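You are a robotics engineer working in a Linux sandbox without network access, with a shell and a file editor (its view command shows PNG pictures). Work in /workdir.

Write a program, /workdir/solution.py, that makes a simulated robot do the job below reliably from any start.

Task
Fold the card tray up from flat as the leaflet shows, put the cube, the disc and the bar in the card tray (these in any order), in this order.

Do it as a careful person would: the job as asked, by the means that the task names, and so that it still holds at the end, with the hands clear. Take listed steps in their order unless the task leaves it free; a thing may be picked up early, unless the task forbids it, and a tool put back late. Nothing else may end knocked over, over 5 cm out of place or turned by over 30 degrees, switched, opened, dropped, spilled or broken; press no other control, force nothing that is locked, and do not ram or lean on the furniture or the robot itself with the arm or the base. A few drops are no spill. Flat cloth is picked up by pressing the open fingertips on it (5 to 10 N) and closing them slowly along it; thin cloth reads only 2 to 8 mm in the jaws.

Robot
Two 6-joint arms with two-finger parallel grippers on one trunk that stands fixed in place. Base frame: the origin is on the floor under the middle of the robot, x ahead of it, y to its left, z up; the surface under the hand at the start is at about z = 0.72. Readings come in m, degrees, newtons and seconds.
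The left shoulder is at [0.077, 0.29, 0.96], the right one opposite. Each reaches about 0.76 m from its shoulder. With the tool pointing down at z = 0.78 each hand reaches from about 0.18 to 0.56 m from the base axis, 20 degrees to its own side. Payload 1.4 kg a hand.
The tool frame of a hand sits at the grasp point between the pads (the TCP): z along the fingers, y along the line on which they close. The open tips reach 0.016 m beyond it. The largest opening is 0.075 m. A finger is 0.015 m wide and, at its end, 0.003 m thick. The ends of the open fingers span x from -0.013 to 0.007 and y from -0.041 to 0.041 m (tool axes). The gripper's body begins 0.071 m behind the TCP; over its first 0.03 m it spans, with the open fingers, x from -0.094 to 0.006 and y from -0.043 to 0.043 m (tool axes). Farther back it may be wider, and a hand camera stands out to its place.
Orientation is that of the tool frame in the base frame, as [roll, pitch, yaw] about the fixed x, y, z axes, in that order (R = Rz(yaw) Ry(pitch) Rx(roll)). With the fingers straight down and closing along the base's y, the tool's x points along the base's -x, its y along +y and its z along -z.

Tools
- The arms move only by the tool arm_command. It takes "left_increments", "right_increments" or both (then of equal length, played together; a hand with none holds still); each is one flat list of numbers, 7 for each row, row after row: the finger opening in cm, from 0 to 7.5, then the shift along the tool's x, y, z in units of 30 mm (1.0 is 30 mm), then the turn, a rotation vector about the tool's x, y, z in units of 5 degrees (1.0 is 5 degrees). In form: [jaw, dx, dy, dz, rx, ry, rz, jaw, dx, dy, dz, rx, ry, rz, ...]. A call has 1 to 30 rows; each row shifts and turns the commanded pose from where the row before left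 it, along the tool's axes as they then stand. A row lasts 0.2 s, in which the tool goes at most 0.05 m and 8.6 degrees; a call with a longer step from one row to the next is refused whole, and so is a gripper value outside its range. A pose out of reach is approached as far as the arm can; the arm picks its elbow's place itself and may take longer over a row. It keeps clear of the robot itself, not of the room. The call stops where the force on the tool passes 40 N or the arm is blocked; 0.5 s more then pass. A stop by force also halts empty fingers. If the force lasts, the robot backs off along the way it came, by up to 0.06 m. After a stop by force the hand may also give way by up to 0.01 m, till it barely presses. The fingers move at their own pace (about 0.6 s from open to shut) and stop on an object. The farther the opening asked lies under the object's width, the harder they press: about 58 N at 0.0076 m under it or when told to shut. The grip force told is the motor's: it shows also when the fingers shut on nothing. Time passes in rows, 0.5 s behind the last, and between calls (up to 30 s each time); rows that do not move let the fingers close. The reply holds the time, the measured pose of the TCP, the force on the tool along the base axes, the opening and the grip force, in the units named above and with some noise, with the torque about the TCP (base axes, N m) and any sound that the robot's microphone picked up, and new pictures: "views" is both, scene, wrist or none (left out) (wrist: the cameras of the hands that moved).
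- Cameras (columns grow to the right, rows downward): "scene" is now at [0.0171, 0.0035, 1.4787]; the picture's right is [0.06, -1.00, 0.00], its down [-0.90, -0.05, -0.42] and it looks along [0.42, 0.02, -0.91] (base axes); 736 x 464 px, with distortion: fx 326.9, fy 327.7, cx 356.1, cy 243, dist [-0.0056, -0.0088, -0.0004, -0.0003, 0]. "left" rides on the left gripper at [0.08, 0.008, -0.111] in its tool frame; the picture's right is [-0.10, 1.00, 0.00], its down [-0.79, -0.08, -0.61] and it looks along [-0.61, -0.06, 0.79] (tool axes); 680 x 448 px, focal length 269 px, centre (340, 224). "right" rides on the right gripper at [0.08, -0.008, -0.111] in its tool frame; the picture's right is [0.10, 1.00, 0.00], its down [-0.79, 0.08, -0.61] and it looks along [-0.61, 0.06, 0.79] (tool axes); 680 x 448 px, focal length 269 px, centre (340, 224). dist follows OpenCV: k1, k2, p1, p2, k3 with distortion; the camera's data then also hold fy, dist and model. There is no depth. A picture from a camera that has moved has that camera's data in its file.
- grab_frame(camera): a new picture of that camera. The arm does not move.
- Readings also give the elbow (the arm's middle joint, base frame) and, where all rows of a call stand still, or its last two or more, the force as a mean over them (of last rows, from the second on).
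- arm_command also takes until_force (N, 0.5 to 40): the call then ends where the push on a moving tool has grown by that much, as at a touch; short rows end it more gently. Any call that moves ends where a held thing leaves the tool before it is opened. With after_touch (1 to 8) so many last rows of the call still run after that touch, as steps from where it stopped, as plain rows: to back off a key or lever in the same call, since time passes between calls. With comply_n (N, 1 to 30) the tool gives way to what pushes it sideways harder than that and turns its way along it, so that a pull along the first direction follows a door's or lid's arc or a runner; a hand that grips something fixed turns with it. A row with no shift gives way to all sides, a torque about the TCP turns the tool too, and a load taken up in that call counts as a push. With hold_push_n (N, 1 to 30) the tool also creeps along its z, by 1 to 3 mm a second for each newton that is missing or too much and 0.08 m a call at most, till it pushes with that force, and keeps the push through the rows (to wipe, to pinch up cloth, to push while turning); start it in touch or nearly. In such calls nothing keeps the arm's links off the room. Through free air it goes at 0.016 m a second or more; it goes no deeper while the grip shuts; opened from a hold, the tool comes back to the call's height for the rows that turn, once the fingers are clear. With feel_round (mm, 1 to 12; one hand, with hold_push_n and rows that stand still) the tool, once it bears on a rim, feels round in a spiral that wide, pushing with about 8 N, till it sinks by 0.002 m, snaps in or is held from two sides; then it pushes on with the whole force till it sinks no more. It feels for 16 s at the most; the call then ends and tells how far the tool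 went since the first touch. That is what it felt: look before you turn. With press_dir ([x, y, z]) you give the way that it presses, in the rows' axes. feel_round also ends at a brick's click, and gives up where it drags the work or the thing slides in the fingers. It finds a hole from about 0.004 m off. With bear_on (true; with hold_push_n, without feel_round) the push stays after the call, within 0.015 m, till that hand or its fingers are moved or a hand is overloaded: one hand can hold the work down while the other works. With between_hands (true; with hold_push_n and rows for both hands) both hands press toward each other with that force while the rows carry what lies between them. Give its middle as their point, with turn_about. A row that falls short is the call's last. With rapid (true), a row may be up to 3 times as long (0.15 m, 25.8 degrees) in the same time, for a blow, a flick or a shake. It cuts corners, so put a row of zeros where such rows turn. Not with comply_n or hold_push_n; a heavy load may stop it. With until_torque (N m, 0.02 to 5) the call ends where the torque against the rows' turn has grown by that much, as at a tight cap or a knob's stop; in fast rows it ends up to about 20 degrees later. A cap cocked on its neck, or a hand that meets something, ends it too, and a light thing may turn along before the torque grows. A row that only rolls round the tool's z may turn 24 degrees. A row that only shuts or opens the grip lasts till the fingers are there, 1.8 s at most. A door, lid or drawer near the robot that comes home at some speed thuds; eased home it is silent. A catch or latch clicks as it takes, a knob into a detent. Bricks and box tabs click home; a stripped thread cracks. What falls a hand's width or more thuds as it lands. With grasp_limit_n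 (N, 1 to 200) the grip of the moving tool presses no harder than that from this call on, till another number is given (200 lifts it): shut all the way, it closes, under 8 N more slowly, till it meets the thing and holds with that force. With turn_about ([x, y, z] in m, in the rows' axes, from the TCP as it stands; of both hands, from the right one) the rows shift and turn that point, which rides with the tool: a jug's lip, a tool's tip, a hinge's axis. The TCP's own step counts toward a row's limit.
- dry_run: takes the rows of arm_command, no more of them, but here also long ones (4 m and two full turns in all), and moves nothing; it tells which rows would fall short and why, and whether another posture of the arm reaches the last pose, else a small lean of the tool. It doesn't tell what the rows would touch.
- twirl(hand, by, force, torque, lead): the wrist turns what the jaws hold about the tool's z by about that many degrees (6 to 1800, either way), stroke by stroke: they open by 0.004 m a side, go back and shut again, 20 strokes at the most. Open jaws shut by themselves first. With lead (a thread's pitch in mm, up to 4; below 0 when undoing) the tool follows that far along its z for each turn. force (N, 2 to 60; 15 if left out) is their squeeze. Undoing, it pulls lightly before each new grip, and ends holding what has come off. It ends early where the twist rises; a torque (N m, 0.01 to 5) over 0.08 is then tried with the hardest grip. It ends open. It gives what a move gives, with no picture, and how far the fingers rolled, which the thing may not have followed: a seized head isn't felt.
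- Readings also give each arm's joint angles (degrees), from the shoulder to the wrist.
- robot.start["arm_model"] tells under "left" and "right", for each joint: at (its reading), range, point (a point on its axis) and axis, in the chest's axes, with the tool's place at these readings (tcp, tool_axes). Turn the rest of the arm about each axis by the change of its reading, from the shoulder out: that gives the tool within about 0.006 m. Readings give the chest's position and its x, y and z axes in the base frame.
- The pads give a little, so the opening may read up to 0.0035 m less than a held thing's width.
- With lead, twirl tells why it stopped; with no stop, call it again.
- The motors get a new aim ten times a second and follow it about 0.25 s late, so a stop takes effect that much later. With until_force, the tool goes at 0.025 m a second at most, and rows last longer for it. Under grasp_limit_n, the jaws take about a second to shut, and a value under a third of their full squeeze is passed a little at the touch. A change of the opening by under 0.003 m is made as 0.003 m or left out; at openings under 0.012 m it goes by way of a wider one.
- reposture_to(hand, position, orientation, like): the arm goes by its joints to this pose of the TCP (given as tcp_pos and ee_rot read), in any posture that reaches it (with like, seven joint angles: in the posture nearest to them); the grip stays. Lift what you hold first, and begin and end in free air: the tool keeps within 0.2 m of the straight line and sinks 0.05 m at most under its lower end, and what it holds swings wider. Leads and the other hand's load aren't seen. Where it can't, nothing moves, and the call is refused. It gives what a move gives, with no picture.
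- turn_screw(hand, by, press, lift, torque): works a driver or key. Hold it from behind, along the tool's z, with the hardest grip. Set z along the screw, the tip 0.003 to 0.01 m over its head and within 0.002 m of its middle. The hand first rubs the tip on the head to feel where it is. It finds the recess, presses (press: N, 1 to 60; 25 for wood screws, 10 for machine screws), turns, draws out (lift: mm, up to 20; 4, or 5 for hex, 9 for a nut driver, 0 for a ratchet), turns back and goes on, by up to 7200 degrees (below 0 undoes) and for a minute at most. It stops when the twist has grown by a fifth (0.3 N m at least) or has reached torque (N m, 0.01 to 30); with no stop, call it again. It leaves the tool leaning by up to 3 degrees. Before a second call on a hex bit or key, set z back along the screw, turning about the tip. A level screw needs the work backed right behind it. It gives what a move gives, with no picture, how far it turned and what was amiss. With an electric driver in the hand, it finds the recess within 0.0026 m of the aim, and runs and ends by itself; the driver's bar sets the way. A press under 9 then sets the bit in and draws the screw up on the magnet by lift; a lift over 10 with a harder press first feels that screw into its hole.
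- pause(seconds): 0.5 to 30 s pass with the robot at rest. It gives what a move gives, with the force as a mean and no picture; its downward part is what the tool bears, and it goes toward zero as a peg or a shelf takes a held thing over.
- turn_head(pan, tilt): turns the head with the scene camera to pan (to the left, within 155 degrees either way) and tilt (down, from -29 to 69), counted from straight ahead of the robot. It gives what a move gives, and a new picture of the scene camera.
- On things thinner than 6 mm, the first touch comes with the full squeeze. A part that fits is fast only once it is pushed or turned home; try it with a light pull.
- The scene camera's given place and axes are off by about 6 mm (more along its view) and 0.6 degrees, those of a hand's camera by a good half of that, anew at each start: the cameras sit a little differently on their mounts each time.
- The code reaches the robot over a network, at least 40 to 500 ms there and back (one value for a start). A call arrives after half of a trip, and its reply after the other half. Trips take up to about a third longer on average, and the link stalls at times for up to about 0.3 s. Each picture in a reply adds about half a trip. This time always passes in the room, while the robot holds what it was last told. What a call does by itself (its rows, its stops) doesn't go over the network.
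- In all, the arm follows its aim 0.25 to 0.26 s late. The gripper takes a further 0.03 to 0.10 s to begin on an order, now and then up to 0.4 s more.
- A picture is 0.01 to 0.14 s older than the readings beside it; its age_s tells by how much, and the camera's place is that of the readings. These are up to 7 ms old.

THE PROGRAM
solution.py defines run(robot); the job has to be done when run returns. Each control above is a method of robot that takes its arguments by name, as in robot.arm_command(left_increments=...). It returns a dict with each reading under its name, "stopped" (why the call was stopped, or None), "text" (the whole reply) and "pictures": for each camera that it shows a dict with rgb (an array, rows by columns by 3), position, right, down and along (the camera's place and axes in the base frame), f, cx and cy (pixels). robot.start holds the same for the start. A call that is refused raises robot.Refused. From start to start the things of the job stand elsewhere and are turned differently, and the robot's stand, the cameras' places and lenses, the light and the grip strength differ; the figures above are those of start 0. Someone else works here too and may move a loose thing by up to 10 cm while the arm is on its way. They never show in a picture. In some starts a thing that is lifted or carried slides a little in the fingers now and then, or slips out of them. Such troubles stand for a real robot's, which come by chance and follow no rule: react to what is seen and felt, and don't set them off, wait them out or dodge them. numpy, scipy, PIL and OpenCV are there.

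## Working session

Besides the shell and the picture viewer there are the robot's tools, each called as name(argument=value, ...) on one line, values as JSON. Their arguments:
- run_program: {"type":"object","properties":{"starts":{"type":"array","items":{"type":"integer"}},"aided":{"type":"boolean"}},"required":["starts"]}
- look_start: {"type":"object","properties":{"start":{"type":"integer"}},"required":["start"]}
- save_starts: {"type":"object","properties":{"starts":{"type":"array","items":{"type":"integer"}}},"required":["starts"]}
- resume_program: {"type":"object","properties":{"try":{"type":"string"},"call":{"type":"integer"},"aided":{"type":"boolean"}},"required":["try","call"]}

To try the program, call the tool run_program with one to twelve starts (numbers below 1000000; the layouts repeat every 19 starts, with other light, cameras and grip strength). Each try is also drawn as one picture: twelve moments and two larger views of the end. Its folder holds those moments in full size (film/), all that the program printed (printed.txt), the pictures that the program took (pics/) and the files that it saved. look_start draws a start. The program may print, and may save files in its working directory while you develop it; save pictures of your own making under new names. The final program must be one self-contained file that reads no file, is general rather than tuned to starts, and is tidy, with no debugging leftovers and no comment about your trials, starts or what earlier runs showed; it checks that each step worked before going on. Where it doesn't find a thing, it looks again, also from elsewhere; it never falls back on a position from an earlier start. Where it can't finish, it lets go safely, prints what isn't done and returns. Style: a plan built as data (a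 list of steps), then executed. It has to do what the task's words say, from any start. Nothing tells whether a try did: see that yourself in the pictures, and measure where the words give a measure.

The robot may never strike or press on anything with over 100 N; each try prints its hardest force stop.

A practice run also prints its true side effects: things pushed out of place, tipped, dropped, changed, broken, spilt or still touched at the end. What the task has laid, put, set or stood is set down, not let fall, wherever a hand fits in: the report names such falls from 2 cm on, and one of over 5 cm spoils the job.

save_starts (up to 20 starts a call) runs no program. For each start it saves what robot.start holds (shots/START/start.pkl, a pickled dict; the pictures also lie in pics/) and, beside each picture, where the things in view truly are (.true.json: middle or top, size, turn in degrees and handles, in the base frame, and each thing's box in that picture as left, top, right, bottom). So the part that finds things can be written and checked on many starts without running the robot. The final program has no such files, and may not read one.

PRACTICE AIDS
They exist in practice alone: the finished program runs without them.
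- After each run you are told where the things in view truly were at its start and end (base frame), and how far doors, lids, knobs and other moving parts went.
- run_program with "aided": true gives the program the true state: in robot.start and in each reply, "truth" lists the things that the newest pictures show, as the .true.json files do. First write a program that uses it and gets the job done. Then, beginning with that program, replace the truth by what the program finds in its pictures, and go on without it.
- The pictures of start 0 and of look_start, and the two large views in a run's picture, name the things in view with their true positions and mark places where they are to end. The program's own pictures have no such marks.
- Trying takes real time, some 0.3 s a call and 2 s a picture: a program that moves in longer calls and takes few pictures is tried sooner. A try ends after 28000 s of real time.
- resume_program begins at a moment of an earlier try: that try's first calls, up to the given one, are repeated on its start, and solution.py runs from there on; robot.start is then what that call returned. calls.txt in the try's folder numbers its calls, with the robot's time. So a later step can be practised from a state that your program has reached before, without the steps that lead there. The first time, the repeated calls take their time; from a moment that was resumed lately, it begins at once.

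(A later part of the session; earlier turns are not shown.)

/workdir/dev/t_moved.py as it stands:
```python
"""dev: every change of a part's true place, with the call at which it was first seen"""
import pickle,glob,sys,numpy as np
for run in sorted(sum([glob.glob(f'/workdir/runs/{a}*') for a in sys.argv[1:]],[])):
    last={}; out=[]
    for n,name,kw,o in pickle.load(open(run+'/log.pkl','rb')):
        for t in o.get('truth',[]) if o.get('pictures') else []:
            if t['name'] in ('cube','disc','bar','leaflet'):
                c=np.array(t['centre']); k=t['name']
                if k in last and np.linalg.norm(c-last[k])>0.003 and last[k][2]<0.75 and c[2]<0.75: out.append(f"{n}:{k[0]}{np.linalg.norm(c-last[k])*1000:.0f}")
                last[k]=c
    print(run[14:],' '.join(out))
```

run_program(starts=[39,42,43,45,50,51,54,66], aided=true)

```text
start 39: the program ran to its end; ended at 1849 s after 731 calls; force stops 0; side effects: none; picture: runs/084_start39/film.png
truly, at the start (base frame, m): card tray middle [0.28, -0.202, 0.721], turned -126.0 degrees; cube middle [0.539, -0.014, 0.736], turned -85.0 degrees; card tray inside top [0.283, -0.204, 0.723], turned -126.0 degrees; disc middle [0.577, 0.087, 0.73], turned 7.0 degrees; bar middle [0.469, 0.1, 0.729], turned -22.0 degrees; card tray left front ear middle [0.282, -0.052, 0.721], turned to 0.0 degrees (shut 90.0, open 0.0); card tray left inner wall middle [0.388, -0.053, 0.721], turned to 0.0 degrees (shut 90.0, open 0.0); card tray left wall top middle [0.371, -0.076, 0.721], turned to 0.0 degrees (shut 90.0, open 0.0); card tray back wall middle [0.352, -0.254, 0.721], turned to 0.0 degrees (shut 90.0, open 0.0); card tray left outer wall middle [0.354, -0.101, 0.721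], turned to 0.0 degrees (shut 90.0, open 0.0); card tray right back ear middle [0.279, -0.352, 0.721], turned to 0.0 degrees (shut 90.0, open 0.0); card tray right outer wall middle [0.207, -0.303, 0.721], turned to 0.0 degrees (shut 90.0, open 0.0); card tray front wall middle [0.209, -0.15, 0.721], turned to 0.0 degrees (shut 90.0, open 0.0); card tray left back ear middle [0.422, -0.154, 0.721], turned to 0.0 degrees (shut 90.0, open 0.0); card tray right wall top middle [0.189, -0.327, 0.721], turned to 0.0 degrees (shut 90.0, open 0.0); leaflet middle [0.577, -0.252, 0.853], turned -118.0 degrees
truly, at the end (base frame, m): card tray middle [0.403, -0.083, 0.721], turned -103.0 degrees; cube middle [0.391, -0.13, 0.739], turned -72.0 degrees; card tray inside top [0.407, -0.084, 0.723], turned -103.0 degrees; disc middle [0.41, -0.032, 0.733], turned 0.0 degrees; bar middle [0.406, -0.085, 0.732], turned -73.0 degrees; card tray right wall top middle [0.381, -0.175, 0.774], turned to 92.3 degrees (shut 90.0, open 0.0); black hose plug middle [0.139, -0.553, 0.727], turned 45.0 degrees; black air hose middle [0.04, -0.456, 0.724]; card tray right front ear middle [0.348, -0.167, 0.746], turned to 89.5 degrees (shut 90.0, open 0.0); card tray right outer wall middle [0.38, -0.179, 0.748], turned to 89.5 degrees (shut 90.0, open 0.0); card tray right inner wall middle [0.382, -0.172, 0.748], turned to 86.9 degrees (shut 90.0, open 0.0); red air hose middle [0.008, -0.489, 0.724]; red hose plug middle [0.113, -0.594, 0.727], turned 45.0 degrees; card tray left wall top middle [0.425, 0.01, 0.774], turned to 92.5 degrees (shut 90.0, open 0.0); yellow air hose middle [-0.025, -0.521, 0.724]; yellow hose plug middle [0.08, -0.627, 0.727], turned 45.0 degrees
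truly, parts that move: card tray left front ear turns from 90 (shut) to 0 (open) degrees: 0 at the start, -17.3 to 151.3 on the way, 89.5 at the end; card tray left inner wall turns from 90 (shut) to 0 (open) degrees: 0 at the start, 0 to 109.4 on the way, 86.7 at the end; card tray left wall top turns from 90 (shut) to 0 (open) degrees: 0 at the start, -0.1 to 93.9 on the way, 92.5 at the end; card tray back wall turns from 90 (shut) to 0 (open) degrees: 0 at the start, 0 to 146 on the way, 89.4 at the end; card tray left outer wall turns from 90 (shut) to 0 (open) degrees: 0 at the start, -0.1 to 90.5 on the way, 89.5 at the end; card tray right back ear turns from 90 (shut) to 0 (open) degrees: 0 at the start, -22.1 to 152.1 on the way, 89.5 at the end; card tray right outer wall turns from 90 (shut) to 0 (open) degrees: 0 at the start, -1.3 to 90.6 on the way, 89.5 at the end; card tray front wall turns from 90 (shut) to 0 (open) degrees: 0 at the start, 0 to 144.1 on the way, 90.4 at the end
UNDONE [] clicks {('locked', 1): 2, ('locked', -1): 2} calls 731 t 1849

start 42: the program ran to its end; ended at 1586 s after 591 calls; force stops 1, the hardest at 43 N; side effects: none; picture: runs/084_start42/film.png
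truly, at the start (base frame, m): card tray middle [0.345, -0.142, 0.721], turned -100.0 degrees; cube middle [0.575, 0.168, 0.736], turned -15.0 degrees; card tray inside top [0.349, -0.143, 0.723], turned -100.0 degrees; disc middle [0.558, 0.042, 0.73], turned 167.0 degrees; bar middle [0.501, 0.132, 0.729], turned 168.0 degrees; card tray back wall middle [0.432, -0.157, 0.721], turned to 0.0 degrees (shut 90.0, open 0.0); card tray right outer wall middle [0.323, -0.265, 0.721], turned to 0.0 degrees (shut 90.0, open 0.0); card tray front wall middle [0.258, -0.126, 0.721], turned to 0.0 degrees (shut 90.0, open 0.0); card tray right back ear middle [0.409, -0.277, 0.721], turned to 0.0 degrees (shut 90.0, open 0.0); card tray right wall top middle [0.318, -0.294, 0.721], turned to 0.0 degrees (shut 90.0, open 0.0); card tray right front ear middle [0.238, -0.247, 0.721], turned to 0.0 degrees (shut 90.0, open 0.0); card tray right inner wall middle [0.313, -0.323, 0.721], turned to 0.0 degrees (shut 90.0, open 0.0); card tray left front ear middle [0.281, -0.006, 0.721], turned to 0.0 degrees (shut 90.0, open 0.0); card tray left outer wall middle [0.367, -0.019, 0.721], turned to 0.0 degrees (shut 90.0, open 0.0); card tray left back ear middle [0.452, -0.037, 0.721], turned to 0.0 degrees (shut 90.0, open 0.0); card tray left inner wall middle [0.377, 0.039, 0.721], turned to 0.0 degrees (shut 90.0, open 0.0)
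truly, at the end (base frame, m): card tray middle [0.323, -0.18, 0.721], turned -88.0 degrees; cube middle [0.325, -0.231, 0.739], turned 3.0 degrees; card tray inside top [0.327, -0.18, 0.723], turned -88.0 degrees; disc middle [0.317, -0.129, 0.733], turned 144.0 degrees; bar middle [0.319, -0.182, 0.732], turned -95.0 degrees; card tray right wall top middle [0.326, -0.275, 0.775], turned to 81.0 degrees (shut 90.0, open 0.0); card tray right front ear middle [0.292, -0.276, 0.747], turned to 89.5 degrees (shut 90.0, open 0.0); card tray right outer wall middle [0.327, -0.278, 0.748], turned to 89.5 degrees (shut 90.0, open 0.0); card tray right inner wall middle [0.326, -0.271, 0.749], turned to 98.1 degrees (shut 90.0, open 0.0); card tray right back ear middle [0.361, -0.274, 0.747], turned to 89.5 degrees (shut 90.0, open 0.0); card tray front wall middle [0.262, -0.182, 0.748], turned to 90.1 degrees (shut 90.0, open 0.0); black air hose middle [0.076, -0.491, 0.724]; black hose plug middle [0.174, -0.589, 0.727], turned 45.0 degrees; red air hose middle [0.043, -0.524, 0.724]; black hose plug middle [-0.022, -0.393, 0.727], turned -135.0 degrees; card tray back wall middle [0.385, -0.178, 0.748], turned to 89.3 degrees (shut 90.0, open 0.0)
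truly, parts that move: card tray back wall turns from 90 (shut) to 0 (open) degrees: 0 at the start, 0 to 144.7 on the way, 89.3 at the end; card tray right outer wall turns from 90 (shut) to 0 (open) degrees: 0 at the start, -0.1 to 90 on the way, 89.5 at the end; card tray front wall turns from 90 (shut) to 0 (open) degrees: 0 at the start, 0 to 143.6 on the way, 90.1 at the end; card tray right back ear turns from 90 (shut) to 0 (open) degrees: 0 at the start, -18.8 to 151.8 on the way, 89.5 at the end; card tray right wall top turns from 90 (shut) to 0 (open) degrees: 0 at the start, 0 to 81.5 on the way, 81 at the end; card tray right front ear turns from 90 (shut) to 0 (open) degrees: 0 at the start, -15.4 to 152 on the way, 89.5 at the end; card tray right inner wall turns from 90 (shut) to 0 (open) degrees: 0 at the start, 0 to 110.2 on the way, 98.1 at the end; card tray left front ear turns from 90 (shut) to 0 (open) degrees: 0 at the start, -15.4 to 153.2 on the way, 89.5 at the end
482:roll:right arm was held up: stopped in row 22 | 578:put:left arm was held up: stopped in row 12  | UNDONE [] clicks {('locked', 1): 2, ('locked', -1): 2} calls 591 t 1586

start 43: the program ran to its end; ended at 1522 s after 526 calls; force stops 0; side effects: none; picture: runs/084_start43/film.png
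truly, at the start (base frame, m): card tray middle [0.341, -0.108, 0.721], turned -114.0 degrees; cube middle [0.679, -0.058, 0.736], turned -138.0 degrees; card tray inside top [0.345, -0.11, 0.723], turned -114.0 degrees; disc middle [0.563, 0.054, 0.73], turned 159.0 degrees; bar middle [0.652, 0.169, 0.729], turned 110.0 degrees; card tray back wall middle [0.421, -0.145, 0.721], turned to 0.0 degrees (shut 90.0, open 0.0); card tray right outer wall middle [0.289, -0.222, 0.721], turned to 0.0 degrees (shut 90.0, open 0.0); card tray right back ear middle [0.37, -0.255, 0.721], turned to 0.0 degrees (shut 90.0, open 0.0); card tray left inner wall middle [0.417, 0.059, 0.721], turned to 0.0 degrees (shut 90.0, open 0.0); card tray right wall top middle [0.277, -0.249, 0.721], turned to 0.0 degrees (shut 90.0, open 0.0); card tray left wall top middle [0.405, 0.033, 0.721], turned to 0.0 degrees (shut 90.0, open 0.0); card tray left front ear middle [0.313, 0.039, 0.721], turned to 0.0 degrees (shut 90.0, open 0.0); card tray front wall middle [0.261, -0.072, 0.721], turned to 0.0 degrees (shut 90.0, open 0.0); card tray right inner wall middle [0.265, -0.276, 0.721], turned to 0.0 degrees (shut 90.0, open 0.0); leaflet middle [0.527, -0.32, 0.853], turned -138.0 degrees; card tray left outer wall middle [0.393, 0.005, 0.721], turned to 0.0 degrees (shut 90.0, open 0.0)
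truly, at the end (base frame, m): card tray middle [0.41, -0.021, 0.721], turned -101.0 degrees; cube middle [0.409, -0.049, 0.739], turned -114.0 degrees; card tray inside top [0.414, -0.022, 0.723], turned -101.0 degrees; disc middle [0.415, 0.027, 0.733], turned 169.0 degrees; bar middle [0.408, -0.018, 0.732], turned 90.0 degrees; black hose plug middle [0.174, -0.518, 0.727], turned 45.0 degrees; black air hose middle [0.076, -0.421, 0.724]; red hose plug middle [0.148, -0.558, 0.727], turned 45.0 degrees; red air hose middle [0.043, -0.453, 0.724]; card tray left front ear middle [0.394, 0.079, 0.746], turned to 89.5 degrees (shut 90.0, open 0.0); card tray left wall top middle [0.427, 0.072, 0.774], turned to 92.5 degrees (shut 90.0, open 0.0); yellow hose plug middle [0.115, -0.592, 0.727], turned 45.0 degrees; yellow air hose middle [0.01, -0.486, 0.724]; black hose plug middle [-0.022, -0.322, 0.727], turned -135.0 degrees; leaflet middle [0.527, -0.32, 0.853], turned -138.0 degrees; card tray left outer wall middle [0.428, 0.076, 0.748], turned to 89.5 degrees (shut 90.0, open 0.0)
truly, parts that move: card tray back wall turns from 90 (shut) to 0 (open) degrees: 0 at the start, 0 to 144.7 on the way, 89.4 at the end; card tray right outer wall turns from 90 (shut) to 0 (open) degrees: 0 at the start, -0.1 to 90.5 on the way, 89.5 at the end; card tray right back ear turns from 90 (shut) to 0 (open) degrees: 0 at the start, -18.8 to 151.9 on the way, 89.5 at the end; card tray left inner wall turns from 90 (shut) to 0 (open) degrees: 0 at the start, 0 to 110.4 on the way, 86.8 at the end; card tray right wall top turns from 90 (shut) to 0 (open) degrees: 0 at the start, -0.1 to 93.8 on the way, 92.2 at the end; card tray left wall top turns from 90 (shut)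 to 0 (open) degrees: 0 at the start, 0 to 93.9 on the way, 92.5 at the end; card tray left front ear turns from 90 (shut) to 0 (open) degrees: 0 at the start, -19.8 to 152.2 on the way, 89.5 at the end; card tray front wall turns from 90 (shut) to 0 (open) degrees: 0 at the start, 0 to 145.1 on the way, 90.3 at the end
491:put:left arm was held up: stopped in row 6 ( | UNDONE [] clicks {('locked', 1): 2, ('locked', -1): 2} calls 526 t 1522

start 45: the program ran to its end; ended at 1585 s after 544 calls; force stops 0; side effects: none; picture: runs/084_start45/film.png
truly, at the start (base frame, m): card tray middle [0.305, -0.135, 0.721], turned -102.0 degrees; cube middle [0.416, 0.142, 0.736], turned -155.0 degrees; card tray inside top [0.308, -0.136, 0.723], turned -102.0 degrees; disc middle [0.509, 0.099, 0.73], turned 11.0 degrees; bar middle [0.584, 0.133, 0.729], turned 64.0 degrees; card tray left inner wall middle [0.343, 0.045, 0.721], turned to 0.0 degrees (shut 90.0, open 0.0); card tray back wall middle [0.391, -0.153, 0.721], turned to 0.0 degrees (shut 90.0, open 0.0); card tray front wall middle [0.218, -0.117, 0.721], turned to 0.0 degrees (shut 90.0, open 0.0); card tray left wall top middle [0.336, 0.017, 0.721], turned to 0.0 degrees (shut 90.0, open 0.0); card tray left outer wall middle [0.33, -0.013, 0.721], turned to 0.0 degrees (shut 90.0, open 0.0); card tray left front ear middle [0.245, 0.002, 0.721], turned to 0.0 degrees (shut 90.0, open 0.0); card tray left back ear middle [0.415, -0.033, 0.721], turned to 0.0 degrees (shut 90.0, open 0.0); card tray right outer wall middle [0.279, -0.257, 0.721], turned to 0.0 degrees (shut 90.0, open 0.0); card tray right back ear middle [0.364, -0.272, 0.721], turned to 0.0 degrees (shut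 90.0, open 0.0); card tray right front ear middle [0.194, -0.236, 0.721], turned to 0.0 degrees (shut 90.0, open 0.0); card tray right wall top middle [0.273, -0.286, 0.721], turned to 0.0 degrees (shut 90.0, open 0.0)
truly, at the end (base frame, m): card tray middle [0.352, -0.153, 0.721], turned 98.0 degrees; cube middle [0.358, -0.201, 0.739], turned -173.0 degrees; card tray inside top [0.348, -0.153, 0.723], turned 98.0 degrees; disc middle [0.356, -0.102, 0.733], turned 25.0 degrees; bar middle [0.35, -0.153, 0.732], turned 83.0 degrees; card tray left wall top middle [0.365, -0.247, 0.774], turned to 93.5 degrees (shut 90.0, open 0.0); card tray left outer wall middle [0.365, -0.251, 0.748], turned to 89.5 degrees (shut 90.0, open 0.0); black hose plug middle [0.174, -0.518, 0.727], turned 45.0 degrees; card tray left inner wall middle [0.364, -0.244, 0.748], turned to 85.7 degrees (shut 90.0, open 0.0); black air hose middle [0.076, -0.421, 0.724]; card tray left front ear middle [0.399, -0.243, 0.747], turned to 89.5 degrees (shut 90.0, open 0.0); card tray back wall middle [0.291, -0.161, 0.748], turned to 89.2 degrees (shut 90.0, open 0.0); red hose plug middle [0.148, -0.558, 0.727], turned 45.0 degrees; red air hose middle [0.043, -0.453, 0.724]; yellow hose plug middle [0.115, -0.591, 0.727], turned 45.0 degrees; card tray front wall middle [0.413, -0.145, 0.748], turned to 89.9 degrees (shut 90.0, open 0.0)
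truly, parts that move: card tray left inner wall turns from 90 (shut) to 0 (open) degrees: 0 at the start, 0 to 106.8 on the way, 85.7 at the end; card tray back wall turns from 90 (shut) to 0 (open) degrees: 0 at the start, 0 to 143.3 on the way, 89.2 at the end; card tray front wall turns from 90 (shut) to 0 (open) degrees: 0 at the start, 0 to 146.5 on the way, 89.9 at the end; card tray left wall top turns from 90 (shut) to 0 (open) degrees: 0 at the start, -0.1 to 94.9 on the way, 93.5 at the end; card tray left outer wall turns from 90 (shut) to 0 (open) degrees: 0 at the start, -0.1 to 90.3 on the way, 89.5 at the end; card tray left front ear turns from 90 (shut) to 0 (open) degrees: 0 at the start, -23.6 to 152.2 on the way, 89.5 at the end; card tray left back ear turns from 90 (shut) to 0 (open) degrees: 0 at the start, -14.4 to 152.3 on the way, 89.5 at the end; card tray right outer wall turns from 90 (shut) to 0 (open) degrees: 0 at the start, -0.1 to 90.5 on the way, 89.5 at the end
UNDONE [] clicks {('locked', 1): 2, ('locked', -1): 2} calls 544 t 1585

start 50: the program ran to its end; ended at 1567 s after 524 calls; force stops 1, the hardest at 40 N; side effects: none; picture: runs/084_start50/film.png
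truly, at the start (base frame, m): card tray middle [0.323, -0.147, 0.721], turned -164.0 degrees; cube middle [0.542, 0.105, 0.736], turned 125.0 degrees; card tray inside top [0.324, -0.151, 0.723], turned -164.0 degrees; disc middle [0.644, -0.122, 0.73], turned 100.0 degrees; bar middle [0.735, -0.018, 0.729], turned -149.0 degrees; card tray back wall middle [0.347, -0.232, 0.721], turned to 0.0 degrees (shut 90.0, open 0.0); card tray right back ear middle [0.229, -0.263, 0.721], turned to 0.0 degrees (shut 90.0, open 0.0); card tray right outer wall middle [0.203, -0.181, 0.721], turned to 0.0 degrees (shut 90.0, open 0.0); card tray left back ear middle [0.464, -0.197, 0.721], turned to 0.0 degrees (shut 90.0, open 0.0); card tray right wall top middle [0.174, -0.189, 0.721], turned to 0.0 degrees (shut 90.0, open 0.0); card tray left outer wall middle [0.443, -0.113, 0.721], turned to 0.0 degrees (shut 90.0, open 0.0); card tray front wall middle [0.299, -0.062, 0.721], turned to 0.0 degrees (shut 90.0, open 0.0); card tray right inner wall middle [0.146, -0.197, 0.721], turned to 0.0 degrees (shut 90.0, open 0.0); card tray left wall top middle [0.472, -0.105, 0.721], turned to 0.0 degrees (shut 90.0, open 0.0); card tray right front ear middle [0.182, -0.096, 0.721], turned to 0.0 degrees (shut 90.0, open 0.0); card tray left front ear middle [0.417, -0.03, 0.721], turned to 0.0 degrees (shut 90.0, open 0.0)
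truly, at the end (base frame, m): card tray middle [0.406, -0.121, 0.721], turned -93.0 degrees; cube middle [0.399, -0.167, 0.739], turned 148.0 degrees; card tray inside top [0.41, -0.121, 0.723], turned -93.0 degrees; disc middle [0.41, -0.078, 0.733], turned 174.0 degrees; bar middle [0.399, -0.127, 0.732], turned -109.0 degrees; card tray right wall top middle [0.4, -0.216, 0.774], turned to 92.2 degrees (shut 90.0, open 0.0); black air hose middle [0.076, -0.491, 0.724]; card tray right outer wall middle [0.4, -0.219, 0.748], turned to 89.5 degrees (shut 90.0, open 0.0); card tray right inner wall middle [0.4, -0.212, 0.748], turned to 87.1 degrees (shut 90.0, open 0.0); black hose plug middle [0.174, -0.589, 0.727], turned 45.0 degrees; red air hose middle [0.043, -0.524, 0.724]; card tray front wall middle [0.344, -0.117, 0.748], turned to 89.8 degrees (shut 90.0, open 0.0); red hose plug middle [0.148, -0.629, 0.727], turned 45.0 degrees; yellow air hose middle [0.01, -0.557, 0.724]; card tray left wall top middle [0.411, -0.025, 0.774], turned to 92.4 degrees (shut 90.0, open 0.0); leaflet middle [0.585, -0.424, 0.853], turned -137.0 degrees
truly, parts that move: card tray back wall turns from 90 (shut) to 0 (open) degrees: 0 at the start, 0 to 145.3 on the way, 89.2 at the end; card tray right back ear turns from 90 (shut) to 0 (open) degrees: 0 at the start, -20.3 to 152.4 on the way, 89.5 at the end; card tray right outer wall turns from 90 (shut) to 0 (open) degrees: 0 at the start, -0.1 to 90.5 on the way, 89.5 at the end; card tray left back ear turns from 90 (shut) to 0 (open) degrees: 0 at the start, -20.3 to 151.3 on the way, 89.5 at the end; card tray right wall top turns from 90 (shut) to 0 (open) degrees: 0 at the start, 0 to 93.9 on the way, 92.2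 at the end; card tray left outer wall turns from 90 (shut) to 0 (open) degrees: 0 at the start, -0.1 to 90.5 on the way, 89.5 at the end; card tray front wall turns from 90 (shut) to 0 (open) degrees: 0 at the start, 0 to 143.8 on the way, 89.8 at the end; card tray right inner wall turns from 90 (shut) to 0 (open) degrees: 0 at the start, 0 to 110.8 on the way, 87.1 at the end
442:put:bar is not to be seen | 461:put:bar does not stay in its place | 483:put:right arm was held up: stopped in row 3  | UNDONE [] clicks {('locked', 1): 2, ('locked', -1): 2} calls 524 t 1567

start 51: the program ran to its end; ended at 1423 s after 462 calls; force stops 0; side effects: none; picture: runs/084_start51/film.png
truly, at the start (base frame, m): card tray middle [0.358, -0.118, 0.721], turned -133.0 degrees; cube middle [0.568, 0.022, 0.736], turned -164.0 degrees; card tray inside top [0.361, -0.121, 0.723], turned -133.0 degrees; disc middle [0.504, 0.112, 0.73], turned -119.0 degrees; bar middle [0.638, 0.109, 0.729], turned -79.0 degrees; card tray back wall middle [0.423, -0.178, 0.721], turned to 0.0 degrees (shut 90.0, open 0.0); card tray front wall middle [0.293, -0.059, 0.721], turned to 0.0 degrees (shut 90.0, open 0.0); card tray right outer wall middle [0.273, -0.21, 0.721], turned to 0.0 degrees (shut 90.0, open 0.0); card tray left outer wall middle [0.443, -0.026, 0.721], turned to 0.0 degrees (shut 90.0, open 0.0); card tray right back ear middle [0.339, -0.267, 0.721], turned to 0.0 degrees (shut 90.0, open 0.0); card tray left back ear middle [0.505, -0.087, 0.721], turned to 0.0 degrees (shut 90.0, open 0.0); card tray right wall top middle [0.253, -0.232, 0.721], turned to 0.0 degrees (shut 90.0, open 0.0); card tray left wall top middle [0.463, -0.005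, 0.721], turned to 0.0 degrees (shut 90.0, open 0.0); card tray right front ear middle [0.212, -0.149, 0.721], turned to 0.0 degrees (shut 90.0, open 0.0); card tray left front ear middle [0.377, 0.03, 0.721], turned to 0.0 degrees (shut 90.0, open 0.0); card tray right inner wall middle [0.233, -0.254, 0.721], turned to 0.0 degrees (shut 90.0, open 0.0)
truly, at the end (base frame, m): card tray middle [0.346, -0.105, 0.721], turned -94.0 degrees; cube middle [0.337, -0.149, 0.739], turned -168.0 degrees; card tray inside top [0.35, -0.105, 0.723], turned -94.0 degrees; disc middle [0.336, -0.056, 0.733], turned -106.0 degrees; bar middle [0.345, -0.098, 0.732], turned -80.0 degrees; black air hose middle [0.111, -0.456, 0.724]; card tray right wall top middle [0.339, -0.2, 0.774], turned to 93.2 degrees (shut 90.0, open 0.0); card tray right front ear middle [0.305, -0.197, 0.747], turned to 89.5 degrees (shut 90.0, open 0.0); black hose plug middle [0.21, -0.553, 0.727], turned 45.0 degrees; card tray right outer wall middle [0.338, -0.203, 0.748], turned to 89.5 degrees (shut 90.0, open 0.0); red air hose middle [0.078, -0.489, 0.724]; card tray right inner wall middle [0.339, -0.196, 0.748], turned to 86.1 degrees (shut 90.0, open 0.0); black hose plug middle [0.014, -0.357, 0.727], turned -135.0 degrees; card tray right back ear middle [0.373, -0.202, 0.747], turned to 89.5 degrees (shut 90.0, open 0.0); red hose plug middle [0.183, -0.594, 0.727], turned 45.0 degrees; yellow air hose middle [0.046, -0.521, 0.724]
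truly, parts that move: card tray back wall turns from 90 (shut) to 0 (open) degrees: 0 at the start, 0 to 144.1 on the way, 89.4 at the end; card tray front wall turns from 90 (shut) to 0 (open) degrees: 0 at the start, 0 to 145.1 on the way, 90.3 at the end; card tray right outer wall turns from 90 (shut) to 0 (open) degrees: 0 at the start, -0.2 to 90.5 on the way, 89.5 at the end; card tray left outer wall turns from 90 (shut) to 0 (open) degrees: 0 at the start, -0.1 to 90.5 on the way, 89.5 at the end; card tray right back ear turns from 90 (shut) to 0 (open) degrees: 0 at the start, -17.2 to 152.3 on the way, 89.5 at the end; card tray left back ear turns from 90 (shut) to 0 (open) degrees: 0 at the start, -17.2 to 151.6 on the way, 89.5 at the end; card tray right wall top turns from 90 (shut) to 0 (open) degrees: 0 at the start, 0 to 94.7 on the way, 93.2 at the end; card tray left wall top turns from 90 (shut) to 0 (open) degrees: 0 at the start, 0 to 93.9 on the way, 92.6 at the end
UNDONE [] clicks {('locked', 1): 2, ('locked', -1): 2} calls 462 t 1423

start 54: the program ran to its end; ended at 1559 s after 499 calls; force stops 0; side effects: none; picture: runs/084_start54/film.png
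truly, at the start (base frame, m): card tray middle [0.448, -0.158, 0.721], turned -158.0 degrees; cube middle [0.55, 0.2, 0.736], turned 175.0 degrees; card tray inside top [0.45, -0.161, 0.723], turned -158.0 degrees; disc middle [0.486, 0.078, 0.73], turned 108.0 degrees; bar middle [0.707, 0.012, 0.729], turned -2.0 degrees; card tray right front ear middle [0.303, -0.122, 0.721], turned to 0.0 degrees (shut 90.0, open 0.0); card tray right wall top middle [0.304, -0.215, 0.721], turned to 0.0 degrees (shut 90.0, open 0.0); card tray right outer wall middle [0.332, -0.204, 0.721], turned to 0.0 degrees (shut 90.0, open 0.0); card tray right inner wall middle [0.277, -0.225, 0.721], turned to 0.0 degrees (shut 90.0, open 0.0); card tray right back ear middle [0.367, -0.283, 0.721], turned to 0.0 degrees (shut 90.0, open 0.0); card tray front wall middle [0.416, -0.076, 0.721], turned to 0.0 degrees (shut 90.0, open 0.0); card tray back wall middle [0.481, -0.24, 0.721], turned to 0.0 degrees (shut 90.0, open 0.0); card tray left front ear middle [0.53, -0.032, 0.721], turned to 0.0 degrees (shut 90.0, open 0.0); card tray left outer wall middle [0.565, -0.112, 0.721], turned to 0.0 degrees (shut 90.0, open 0.0); card tray left back ear middle [0.594, -0.194, 0.721], turned to 0.0 degrees (shut 90.0, open 0.0); card tray left wall top middle [0.593, -0.101, 0.721], turned to 0.0 degrees (shut 90.0, open 0.0)
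truly, at the end (base frame, m): card tray middle [0.388, -0.033, 0.721], turned -99.0 degrees; cube middle [0.391, 0.013, 0.739], turned 172.0 degrees; card tray inside top [0.392, -0.033, 0.723], turned -99.0 degrees; disc middle [0.377, -0.081, 0.733], turned 105.0 degrees; bar middle [0.384, -0.033, 0.732], turned 66.0 degrees; black hose plug middle [0.174, -0.518, 0.727], turned 45.0 degrees; black air hose middle [0.076, -0.421, 0.724]; red hose plug middle [0.148, -0.558, 0.727], turned 45.0 degrees; red air hose middle [0.043, -0.453, 0.724]; card tray left wall top middle [0.402, 0.062, 0.774], turned to 92.3 degrees (shut 90.0, open 0.0); yellow hose plug middle [0.115, -0.592, 0.727], turned 45.0 degrees; yellow air hose middle [0.01, -0.486, 0.724]; card tray left outer wall middle [0.403, 0.065, 0.748], turned to 89.5 degrees (shut 90.0, open 0.0); card tray right wall top middle [0.373, -0.127, 0.774], turned to 92.4 degrees (shut 90.0, open 0.0); card tray left inner wall middle [0.402, 0.058, 0.748], turned to 86.9 degrees (shut 90.0, open 0.0); card tray right outer wall middle [0.373, -0.13, 0.748], turned to 89.5 degrees (shut 90.0, open 0.0)
truly, parts that move: card tray right front ear turns from 90 (shut) to 0 (open) degrees: 0 at the start, -18.6 to 152.7 on the way, 89.5 at the end; card tray right wall top turns from 90 (shut) to 0 (open) degrees: 0 at the start, 0 to 93.9 on the way, 92.4 at the end; card tray right outer wall turns from 90 (shut) to 0 (open) degrees: 0 at the start, -0.1 to 90.5 on the way, 89.5 at the end; card tray right inner wall turns from 90 (shut) to 0 (open) degrees: 0 at the start, 0 to 109.5 on the way, 86.8 at the end; card tray right back ear turns from 90 (shut) to 0 (open) degrees: 0 at the start, -20.4 to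 151.6 on the way, 89.5 at the end; card tray front wall turns from 90 (shut) to 0 (open) degrees: 0 at the start, 0 to 144.7 on the way, 90.6 at the end; card tray back wall turns from 90 (shut) to 0 (open) degrees: 0 at the start, 0 to 145.3 on the way, 89.4 at the end; card tray left front ear turns from 90 (shut) to 0 (open) degrees: 0 at the start, -18.6 to 152.4 on the way, 89.5 at the end
UNDONE [] clicks {('locked', 1): 2, ('locked', -1): 2} calls 499 t 1558

start 66: the program ran to its end; ended at 1610 s after 575 calls; force stops 1, the hardest at 40 N; side effects: none; picture: runs/084_start66/film.png
truly, at the start (base frame, m): card tray middle [0.442, -0.201, 0.721], turned -99.0 degrees; cube middle [0.531, 0.044, 0.736], turned 74.0 degrees; card tray inside top [0.446, -0.202, 0.723], turned -99.0 degrees; disc middle [0.392, 0.056, 0.73], turned -127.0 degrees; bar middle [0.65, -0.151, 0.729], turned 107.0 degrees; card tray right front ear middle [0.337, -0.308, 0.721], turned to 0.0 degrees (shut 90.0, open 0.0); card tray front wall middle [0.355, -0.187, 0.721], turned to 0.0 degrees (shut 90.0, open 0.0); card tray right outer wall middle [0.422, -0.325, 0.721], turned to 0.0 degrees (shut 90.0, open 0.0); card tray right wall top middle [0.417, -0.354, 0.721], turned to 0.0 degrees (shut 90.0, open 0.0); card tray right inner wall middle [0.413, -0.383, 0.721], turned to 0.0 degrees (shut 90.0, open 0.0); card tray right back ear middle [0.508, -0.336, 0.721], turned to 0.0 degrees (shut 90.0, open 0.0); card tray back wall middle [0.529, -0.215, 0.721], turned to 0.0 degrees (shut 90.0, open 0.0); card tray left front ear middle [0.377, -0.067, 0.721], turned to 0.0 degrees (shut 90.0, open 0.0); card tray left outer wall middle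 [0.463, -0.078, 0.721], turned to 0.0 degrees (shut 90.0, open 0.0); leaflet middle [0.551, -0.474, 0.853], turned -145.0 degrees; card tray left wall top middle [0.468, -0.048, 0.721], turned to 0.0 degrees (shut 90.0, open 0.0)
truly, at the end (base frame, m): card tray middle [0.381, -0.214, 0.721], turned 81.0 degrees; cube middle [0.37, -0.257, 0.739], turned 66.0 degrees; card tray inside top [0.377, -0.214, 0.723], turned 81.0 degrees; disc middle [0.377, -0.171, 0.733], turned -127.0 degrees; bar middle [0.383, -0.214, 0.732], turned 96.0 degrees; card tray left wall top middle [0.366, -0.309, 0.775], turned to 79.9 degrees (shut 90.0, open 0.0); card tray left back ear middle [0.332, -0.303, 0.747], turned to 89.5 degrees (shut 90.0, open 0.0); card tray left outer wall middle [0.366, -0.312, 0.748], turned to 89.5 degrees (shut 90.0, open 0.0); card tray left inner wall middle [0.367, -0.305, 0.75], turned to 99.2 degrees (shut 90.0, open 0.0); card tray left front ear middle [0.4, -0.314, 0.747], turned to 89.5 degrees (shut 90.0, open 0.0); card tray back wall middle [0.32, -0.205, 0.748], turned to 90.2 degrees (shut 90.0, open 0.0); black air hose middle [0.04, -0.527, 0.724]; card tray front wall middle [0.442, -0.224, 0.748], turned to 89.4 degrees (shut 90.0, open 0.0); black hose plug middle [0.139, -0.624, 0.727], turned 45.0 degrees; card tray right wall top middle [0.395, -0.12, 0.774], turned to 92.3 degrees (shut 90.0, open 0.0); card tray right inner wall middle [0.395, -0.124, 0.748], turned to 87.0 degrees (shut 90.0, open 0.0)
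truly, parts that move: card tray right front ear turns from 90 (shut) to 0 (open) degrees: 0 at the start, -18.8 to 152.2 on the way, 89.5 at the end; card tray front wall turns from 90 (shut) to 0 (open) degrees: 0 at the start, 0 to 144.7 on the way, 89.4 at the end; card tray right outer wall turns from 90 (shut) to 0 (open) degrees: 0 at the start, -0.4 to 90.5 on the way, 89.5 at the end; card tray right wall top turns from 90 (shut) to 0 (open) degrees: 0 at the start, 0 to 93.8 on the way, 92.3 at the end; card tray right inner wall turns from 90 (shut) to 0 (open) degrees: 0 at the start, 0 to 111.3 on the way, 87 at the end; card tray right back ear turns from 90 (shut) to 0 (open) degrees: 0 at the start, -14.2 to 151.7 on the way, 89.5 at the end; card tray back wall turns from 90 (shut) to 0 (open) degrees: 0 at the start, 0 to 143.2 on the way, 90.2 at the end; card tray left front ear turns from 90 (shut) to 0 (open) degrees: 0 at the start, -18.8 to 151.2 on the way, 89.5 at the end
285:crease:left arm was held up: out of reach | 534:roll:right arm was held up: stopped in row 21 | UNDONE [] clicks {('locked', 1): 2, ('locked', -1): 2} calls 575 t 1610
```

```bash
cd /workdir/runs; for s in 42 66; do echo == $s; cut -c1-230 084_start$s/trace.txt | grep -v "^[0-9]* t[0-9]* \(stand\|swing\|crease\)"; done; for s in 43 50; do echo == $s; cut -c1-230 084_start$s/trace.txt | grep -v "^[0-9]* t[0-9]* \(stand\|swing\|crease\|roll\)"; done; cd ../dev; python t_moved.py 084
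```

```text
== 42
6 t11 find q0.94 (0.351,-0.151,-101) err [ 6.1 -8.6] -1 disc [ 6.1 -8.9]0 bar [ 6.7 -9.8]-1 cube [ -0.8 -11. ]1
42 t80 learn q0.93 (0.352,-0.146,-101) err [ 7.1 -4.3] -1 disc [ 5.8 -7.4]7 bar [ 7.9 -8.7]1 cube [ 0.4 -9.5]13
448 t1220 roll r12@437 q0.99 (0.327,-0.121,-117) err [ 7.9 -3.5] -1 w+ 85/86 o+ 29/28 
458 t1253 roll r9@450 q0.93 (0.325,-0.181,-87) err [ 6.4 -5. ] -0 
   [472] heard: click, click
   [472] stopped in row 22 (right hand): the force on the tool passed its limit at 43 N (the readings are from after the stop); the commanded pose is now the m
482 t1324 roll l2@460 r40@466 q0.99 (0.329,-0.183,-88) err [ 6.5 -2.9] -0 w- 90/88 w+ 90/88 e-+ 90/82 o+ 90/90 t+ 90/81 i+ 90/98 
roll the ends over and lock their tabs: the right arm was held up: stopped in row 22 (right hand): the force on the tool passed its limit at 43 N (the readings are from after the stop); the commanded pose is now the measured one
496 t1358 roll r12@484 q0.99 (0.331,-0.185,-89) err [ 7.7 -4.1] 0 e-+ 90/87 o- 29/27 
   [515] heard: click, click
536 t1460 roll r2@498 l40@503 q0.98 (0.327,-0.189,-88) err [ 6.2 -5.8] -0 e-+ 90/90 o- 90/90 t- 90/92 i- 90/87 
548 t1491 put l14@538 l4@544 q1.00 (0.327,-0.187,-88) err [ 6.4 -4.5] -0 disc [ 8.1 -7.5]7 cube [ 0.4 -9.5]13 bar* [ 5.4 -4.3]-0
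560 t1520 put l12@550 l4@556 q1.00 (0.329,-0.185,-88) err [ 6.4 -4.7] -0 cube [ 0.5 -9.1]-11 bar* [ 5.4 -4.3]-1 disc* [ 7.5 -4.9]-7
   [572] stopped in row 12 (left hand): the held thing left the tool; the commanded pose is now the measured one
578 t1554 put l16@568 q1.00 (0.329,-0.185,-88) err [ 6.4 -4.7] -0 bar* [ 5.4 -4.3]-1 disc* [ 7.4 -5. ]-7 cube [ 1.2 -9.7]-2
put the cube in the tray: the left arm was held up: stopped in row 12 (left hand): the held thing left the tool; the commanded pose is now the measured one
591 t1586 put l15@582 l4@587 q1.00 (0.329,-0.185,-88) err [ 6.4 -4.7] -0 bar* [ 5.4 -4.3]-1 disc* [ 7.4 -5. ]-7 cube* [ 3.8 -4.9]-1
UNDONE [] clicks {('locked', 1): 2, ('locked', -1): 2}
== 66
6 t10 find q1.00 (0.442,-0.208,-99) err [-0.  -7.4] -0 disc [-2.2 -8.4]-5 bar [-3.5 -7.8]-0 cube [-8.8 -8.4]5
42 t77 learn q1.00 (0.435,-0.202,-99) err [-6.7 -0.8] -0 disc [-9.6 -2.6]6 bar [-12.5  -0.7]-2 cube [-14.8  -3.2]12
   [277] left hand out of reach, approached as far as the arm can: row 19 (row 19: the arm would meet the other arm; short by 0.034 m and 3.0 degrees)
crease the long walls square: the left arm was held up: out of reach
417 t1187 roll r12@408 q1.00 (0.370,-0.225,80) err [-7.3 -1.5] -0 o+ 29/29 
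456 t1296 roll r2@419 l40@423 q0.89 (0.370,-0.222,80) err [-7.1 -1.3] 0 e-+ 90/83 o+ 51/52 t+ 33/45 i+ 70/66 
   [474] heard: click, click
496 t1402 roll r2@458 l37@462 q0.99 (0.371,-0.219,80) err [-6.5 -0.1] 0 w+ 90/88 o+ 90/90 t+ 90/92 i+ 90/87 
508 t1436 roll r12@498 q1.00 (0.371,-0.217,80) err [-6.5  0.9] -1 e-+ 90/88 o- 30/29 
   [524] heard: click, click
   [524] stopped in row 21 (right hand): the force on the tool passed its limit at 40 N (the readings are from after the stop); the commanded pose is now the m
534 t1511 roll l2@510 r40@518 q1.00 (0.374,-0.214,81) err [-6.6  0.3] 0 w- 90/89 o- 90/90 t- 90/80 i- 90/99 
roll the ends over and lock their tabs: the right arm was held up: stopped in row 21 (right hand): the force on the tool passed its limit at 40 N (the readings are from after the stop); the commanded pose is now the measured one
547 t1545 put r11@536 r4@543 q1.00 (0.374,-0.215,81) err [-7.  -0.8] 0 disc [-8.8 -2.8]-2 cube [-15.   -3.1]12 bar* [-7.2 -1.1]0
559 t1574 put r10@549 r4@555 q1.00 (0.374,-0.215,81) err [-7.  -0.7] 0 cube [-15.   -3.1]12 bar* [-6.2 -1.1]0 disc* [-6.7 -2.2]-2
575 t1610 put r13@563 r4@571 q1.00 (0.374,-0.215,81) err [-7.  -0.7] 0 bar* [-6.1 -2.1]0 disc* [-6.7 -0.5]-2 cube* [-6.7  1.8]9
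UNDONE [] clicks {('locked', 1): 2, ('locked', -1): 2}
== 43
6 t11 find q1.00 (0.340,-0.113,-114) err [-0.9 -4.5] 0 disc [-8.5 -3.7]0 bar [-11.8  -5.3]-1 cube [-15.7  -2.5]4
42 t80 learn q1.00 (0.344,-0.108,-114) err [2.6 0.2] -0 disc [-1.9  0.2]-7 bar [-2.4  0.6]-1 cube [-8.6  0.6]6
   [407] heard: click, click
   [466] heard: click, click
   [485] stopped in row 6 (left hand): the held thing left the tool; the commanded pose is now the measured one
491 t1432 put l12@482 q1.00 (0.406,-0.020,-101) err [0.9 0.1] 1 disc [-2.7  0. ]6 cube [-9.1  1.9]12 bar [-2.6  0.8]0
put the bar in the tray: the left arm was held up: stopped in row 6 (left hand): the held thing left the tool; the commanded pose is now the measured one
504 t1463 put l12@493 l4@500 q1.00 (0.406,-0.020,-102) err [0.8 0.1] 0 disc [-2.5  1.1]2 cube [-8.7  1.1]3 bar* [1.8 0.1]0
515 t1490 put l8@506 l4@511 q1.00 (0.408,-0.018,-103) err [ 1.1 -0.1] 0 cube [-8.6  0.6]6 bar* [2.1 0.9]0 disc* [1.5 0.5]0
526 t1522 put r11@517 r4@522 q1.00 (0.411,-0.021,-100) err [1.1 0.2] 1 bar* [2.1 0.1]1 disc* [1.8 0. ]1 cube* [0.1 3.6]9
UNDONE [] clicks {('locked', 1): 2, ('locked', -1): 2}
== 50
6 t11 find q0.98 (0.330,-0.138,-165) err [7.4 9.2] -1 disc [3.9 6. ]6 bar [7.3 6.2]-3 cube [3.4 7.9]-2
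42 t87 learn q0.98 (0.312,-0.147,-164) err [-11.    0.4] -0 disc [-15.   -2.2]5 bar [-17.2  -0.1]-1 cube [-17.2  -2.3]-7
   [381] heard: click, click
   [421] heard: click, click
442 t1356 put  (0.371,-0.122,-99) err [-8.5 -0.2] -0 disc [-15.   -2.2]5 cube [-15.8  -0.7]-5
put the bar in the tray: the bar is not to be seen
461 t1413 put q1.00 (0.371,-0.124,-99) err [-8.9 -1.9] -0 disc [-13.2  -4. ]4 cube [-11.3  -3.6]0 bar [-4.9 -2.7]1
put the bar in the tray: the bar does not stay in its place
472 t1447 put l8@466 l4@468 q0.99 (0.371,-0.124,-99) err [-8.8 -2. ] -0 disc [-13.2  -4. ]2 cube [-12.4  -3.1]-6 bar [-13.3  -2.7]-1
   [477] stopped in row 3 (right hand): the force on the tool passed its limit at 40 N (the readings are from after the stop); the commanded pose is now the me
483 t1469 put r10@476 q1.00 (0.371,-0.124,-99) err [-8.8 -2. ] -0 disc [-13.2  -4. ]2 cube [-11.3  -3.6]0 bar [-12.7  -4.6]3
put the bar in the tray: the right arm was held up: stopped in row 3 (right hand): the force on the tool passed its limit at 40 N (the readings are from after the stop); the commanded pose is now the measured one
498 t1500 put r10@487 r4@494 q1.00 (0.381,-0.121,-98) err [-8.7 -1.7] -1 disc [-13.2  -4. ]2 cube [-11.3  -3.6]0 bar* [-8.7 -2.8]0
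511 t1534 put r11@500 r4@507 q1.00 (0.393,-0.118,-96) err [-9.3 -2.3] -0 cube [-11.3  -3.6]0 bar* [-10.9  -1.9]-1 disc* [-8.2 -2.9]2
524 t1567 put r12@513 r4@520 q1.00 (0.396,-0.123,-94) err [-9.8 -1.6] -1 bar* [-11.9  -1.3]-2 disc* [-9.7 -2.3]2 cube* [-11.   -0.7]6
UNDONE [] clicks {('locked', 1): 2, ('locked', -1): 2}
084_start39 563:b99 719:b5
084_start42 578:c46
084_start43 526:b3
084_start45 
084_start50 442:b79 472:b142 511:b6 524:d6 524:b8
084_start51 
084_start54 339:d83 462:b273 484:b3
084_start66 
```

```bash
cd /workdir/runs; cut -c1-150 084_start39/trace.txt
```

```text
6 t10 find q1.00 (0.280,-0.193,-125) err [0.2 8.9] 1 bar [-5.2 11.3]3 disc [-5.7 12.6]7 cube [-6.2 11.3]1
42 t80 learn q1.00 (0.267,-0.201,-126) err [-12.7   0.6] -0 bar [-14.2  -1.2]1 disc [-17.3  -1.8]4 cube [-18.   -2.3]22
66 t154 stand r10@44 q1.00 (0.271,-0.204,-126) err [-13.2   0.1] -0 w+ 7/7 
95 t228 stand r11@68 q1.00 (0.276,-0.208,-126) err [-13.1  -0.1] -0 w+ 18/18 
122 t304 stand r11@97 q1.00 (0.280,-0.209,-126) err [-12.4   0.7] 0 w+ 28/29 
138 t330 stand r8@124 q1.00 (0.290,-0.205,-126) err [-12.9   1.8] 0 
165 t405 stand r10@140 q1.00 (0.287,-0.205,-126) err [-12.7  -0.4] -1 w- 9/10 
192 t479 stand r11@167 q0.99 (0.284,-0.204,-125) err [-12.7  -0.7] -0 w- 20/23 
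220 t556 stand r11@194 q1.00 (0.281,-0.202,-125) err [-12.   -0.8] -0 w- 30/34 
235 t582 stand r9@222 q1.00 (0.310,-0.196,-125) err [-12.4   1.4] 0 
250 t608 stand r8@237 q1.00 (0.315,-0.196,-125) err [-12.3   1.3] 0 
264 t632 stand r8@252 q1.00 (0.316,-0.196,-125) err [-11.7   1.3] 0 
278 t656 stand r8@266 q1.00 (0.318,-0.195,-125) err [-12.4   2. ] 0 w+ 30/29 
293 t684 stand r9@280 q1.00 (0.315,-0.142,-124) err [-11.2   1. ] -1 
310 t712 stand r9@295 q1.00 (0.326,-0.171,-123) err [-12.4   1.6] -0 
332 t766 stand r10@312 q0.98 (0.321,-0.170,-123) err [-12.3   0.7] 0 w- 73/72 w+ 28/29 
342 t794 stand r9@334 q1.00 (0.349,-0.143,-113) err [-13.   -0.2] 1 w- 70/72 
357 t822 stand r9@344 q0.99 (0.320,-0.122,-115) err [-13.1   2.4] 0 
373 t851 stand l8@359 q0.94 (0.309,-0.123,-115) err [-11.6   0.8] -1 
389 t878 stand l8@375 q0.95 (0.307,-0.123,-115) err [-11.8  -0.1] -1 
405 t907 stand l8@391 q0.95 (0.305,-0.122,-115) err [-12.2   0.6] -1 
421 t935 stand l8@407 q0.95 (0.303,-0.122,-114) err [-11.9   0.4] -0 
442 t985 stand r10@423 q0.94 (0.308,-0.126,-114) err [-11.4  -0.6] -0 w+ 73/72 
455 t1043 crease r11@444 q0.98 (0.315,-0.133,-114) err [-12.3  -0. ] -1 w- 68/69 w+ 87/87 e-+ -8/-10 e+- -3/0 e++ -8/-10 
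466 t1078 crease r8@457 q1.00 (0.311,-0.139,-124) err [-12.2   0. ] -1 e+- -0/0 
478 t1139 crease r11@468 q1.00 (0.306,-0.137,-123) err [-11.8   1.6] -0 w- 86/86 w+ 78/78 e-- -6/-6 e+- -6/-6 
488 t1160 crease r7@480 q1.00 (0.308,-0.137,-124) err [-12.1   0. ] -0 w+ 86/87 
498 t1188 swing r10@490 q0.93 (0.350,-0.040,-84) err [-12.7   1.2] 0 w- 89/86 w+ 82/85 e-+ -12/-10 
523 t1267 swing l2@500 r13@508 q0.95 (0.351,-0.040,-83) err [-12.8   2.4] 1 w+ 85/87 e+- -9/-6 e++ 90/90 
545 t1344 swing l2@525 r13@530 q0.97 (0.352,-0.041,-84) err [-11.5   1.7] 0 e+- 90/92 
565 t1417 swing r2@547 l13@552 q0.90 (0.354,-0.040,-84) err [-11.1   2. ] -0 e-+ 90/91 
578 t1451 swing r9@567 q1.00 (0.388,-0.083,-104) err [-12.3   0.4] -0 w- 86/86 w+ 82/83 
600 t1534 swing r2@580 l13@587 q0.89 (0.388,-0.082,-105) err [-12.3  -0.1] -1 e-- 90/90 
613 t1566 roll r12@602 q1.00 (0.390,-0.080,-105) err [-11.8   0.6] 0 w+ 80/81 o+ 27/26 
   [631] heard: click, click
650 t1648 roll l2@615 r40@624 q1.00 (0.391,-0.084,-105) err [-12.2   0.4] 0 w- 90/88 w+ 90/88 o+ 90/90 t+ 90/92 i+ 90/87 
664 t1682 roll l12@652 q0.96 (0.393,-0.085,-105) err [-11.4  -1.6] -0 w- 90/91 o- 31/30 
   [678] heard: click, click
698 t1768 roll r2@666 l40@671 q1.00 (0.391,-0.087,-104) err [-11.1  -1.9] -1 o- 90/90 t- 90/93 i- 90/87 
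708 t1797 put l12@700 l4@704 q1.00 (0.389,-0.085,-104) err [-13.   -0.4] -1 disc [-15.8  -1.8]1 cube [-20.1  -1.6]14 bar* [-13.2   0.3]-1
719 t1824 put l10@710 l4@715 q1.00 (0.391,-0.083,-103) err [-12.2   0.1] -0 cube [-18.   -2.3]2 bar* [-13.7  -0.6]-0 disc* [-12.8  -0.1]2
731 t1849 put l9@723 l4@727 q1.00 (0.391,-0.083,-103) err [-12.3   0.1] -0 bar* [-12.6  -1. ]-0 disc* [-12.9  -0.1]2 cube* [-13.6  -0.6]-9
UNDONE [] clicks {('locked', 1): 2, ('locked', -1): 2}
```

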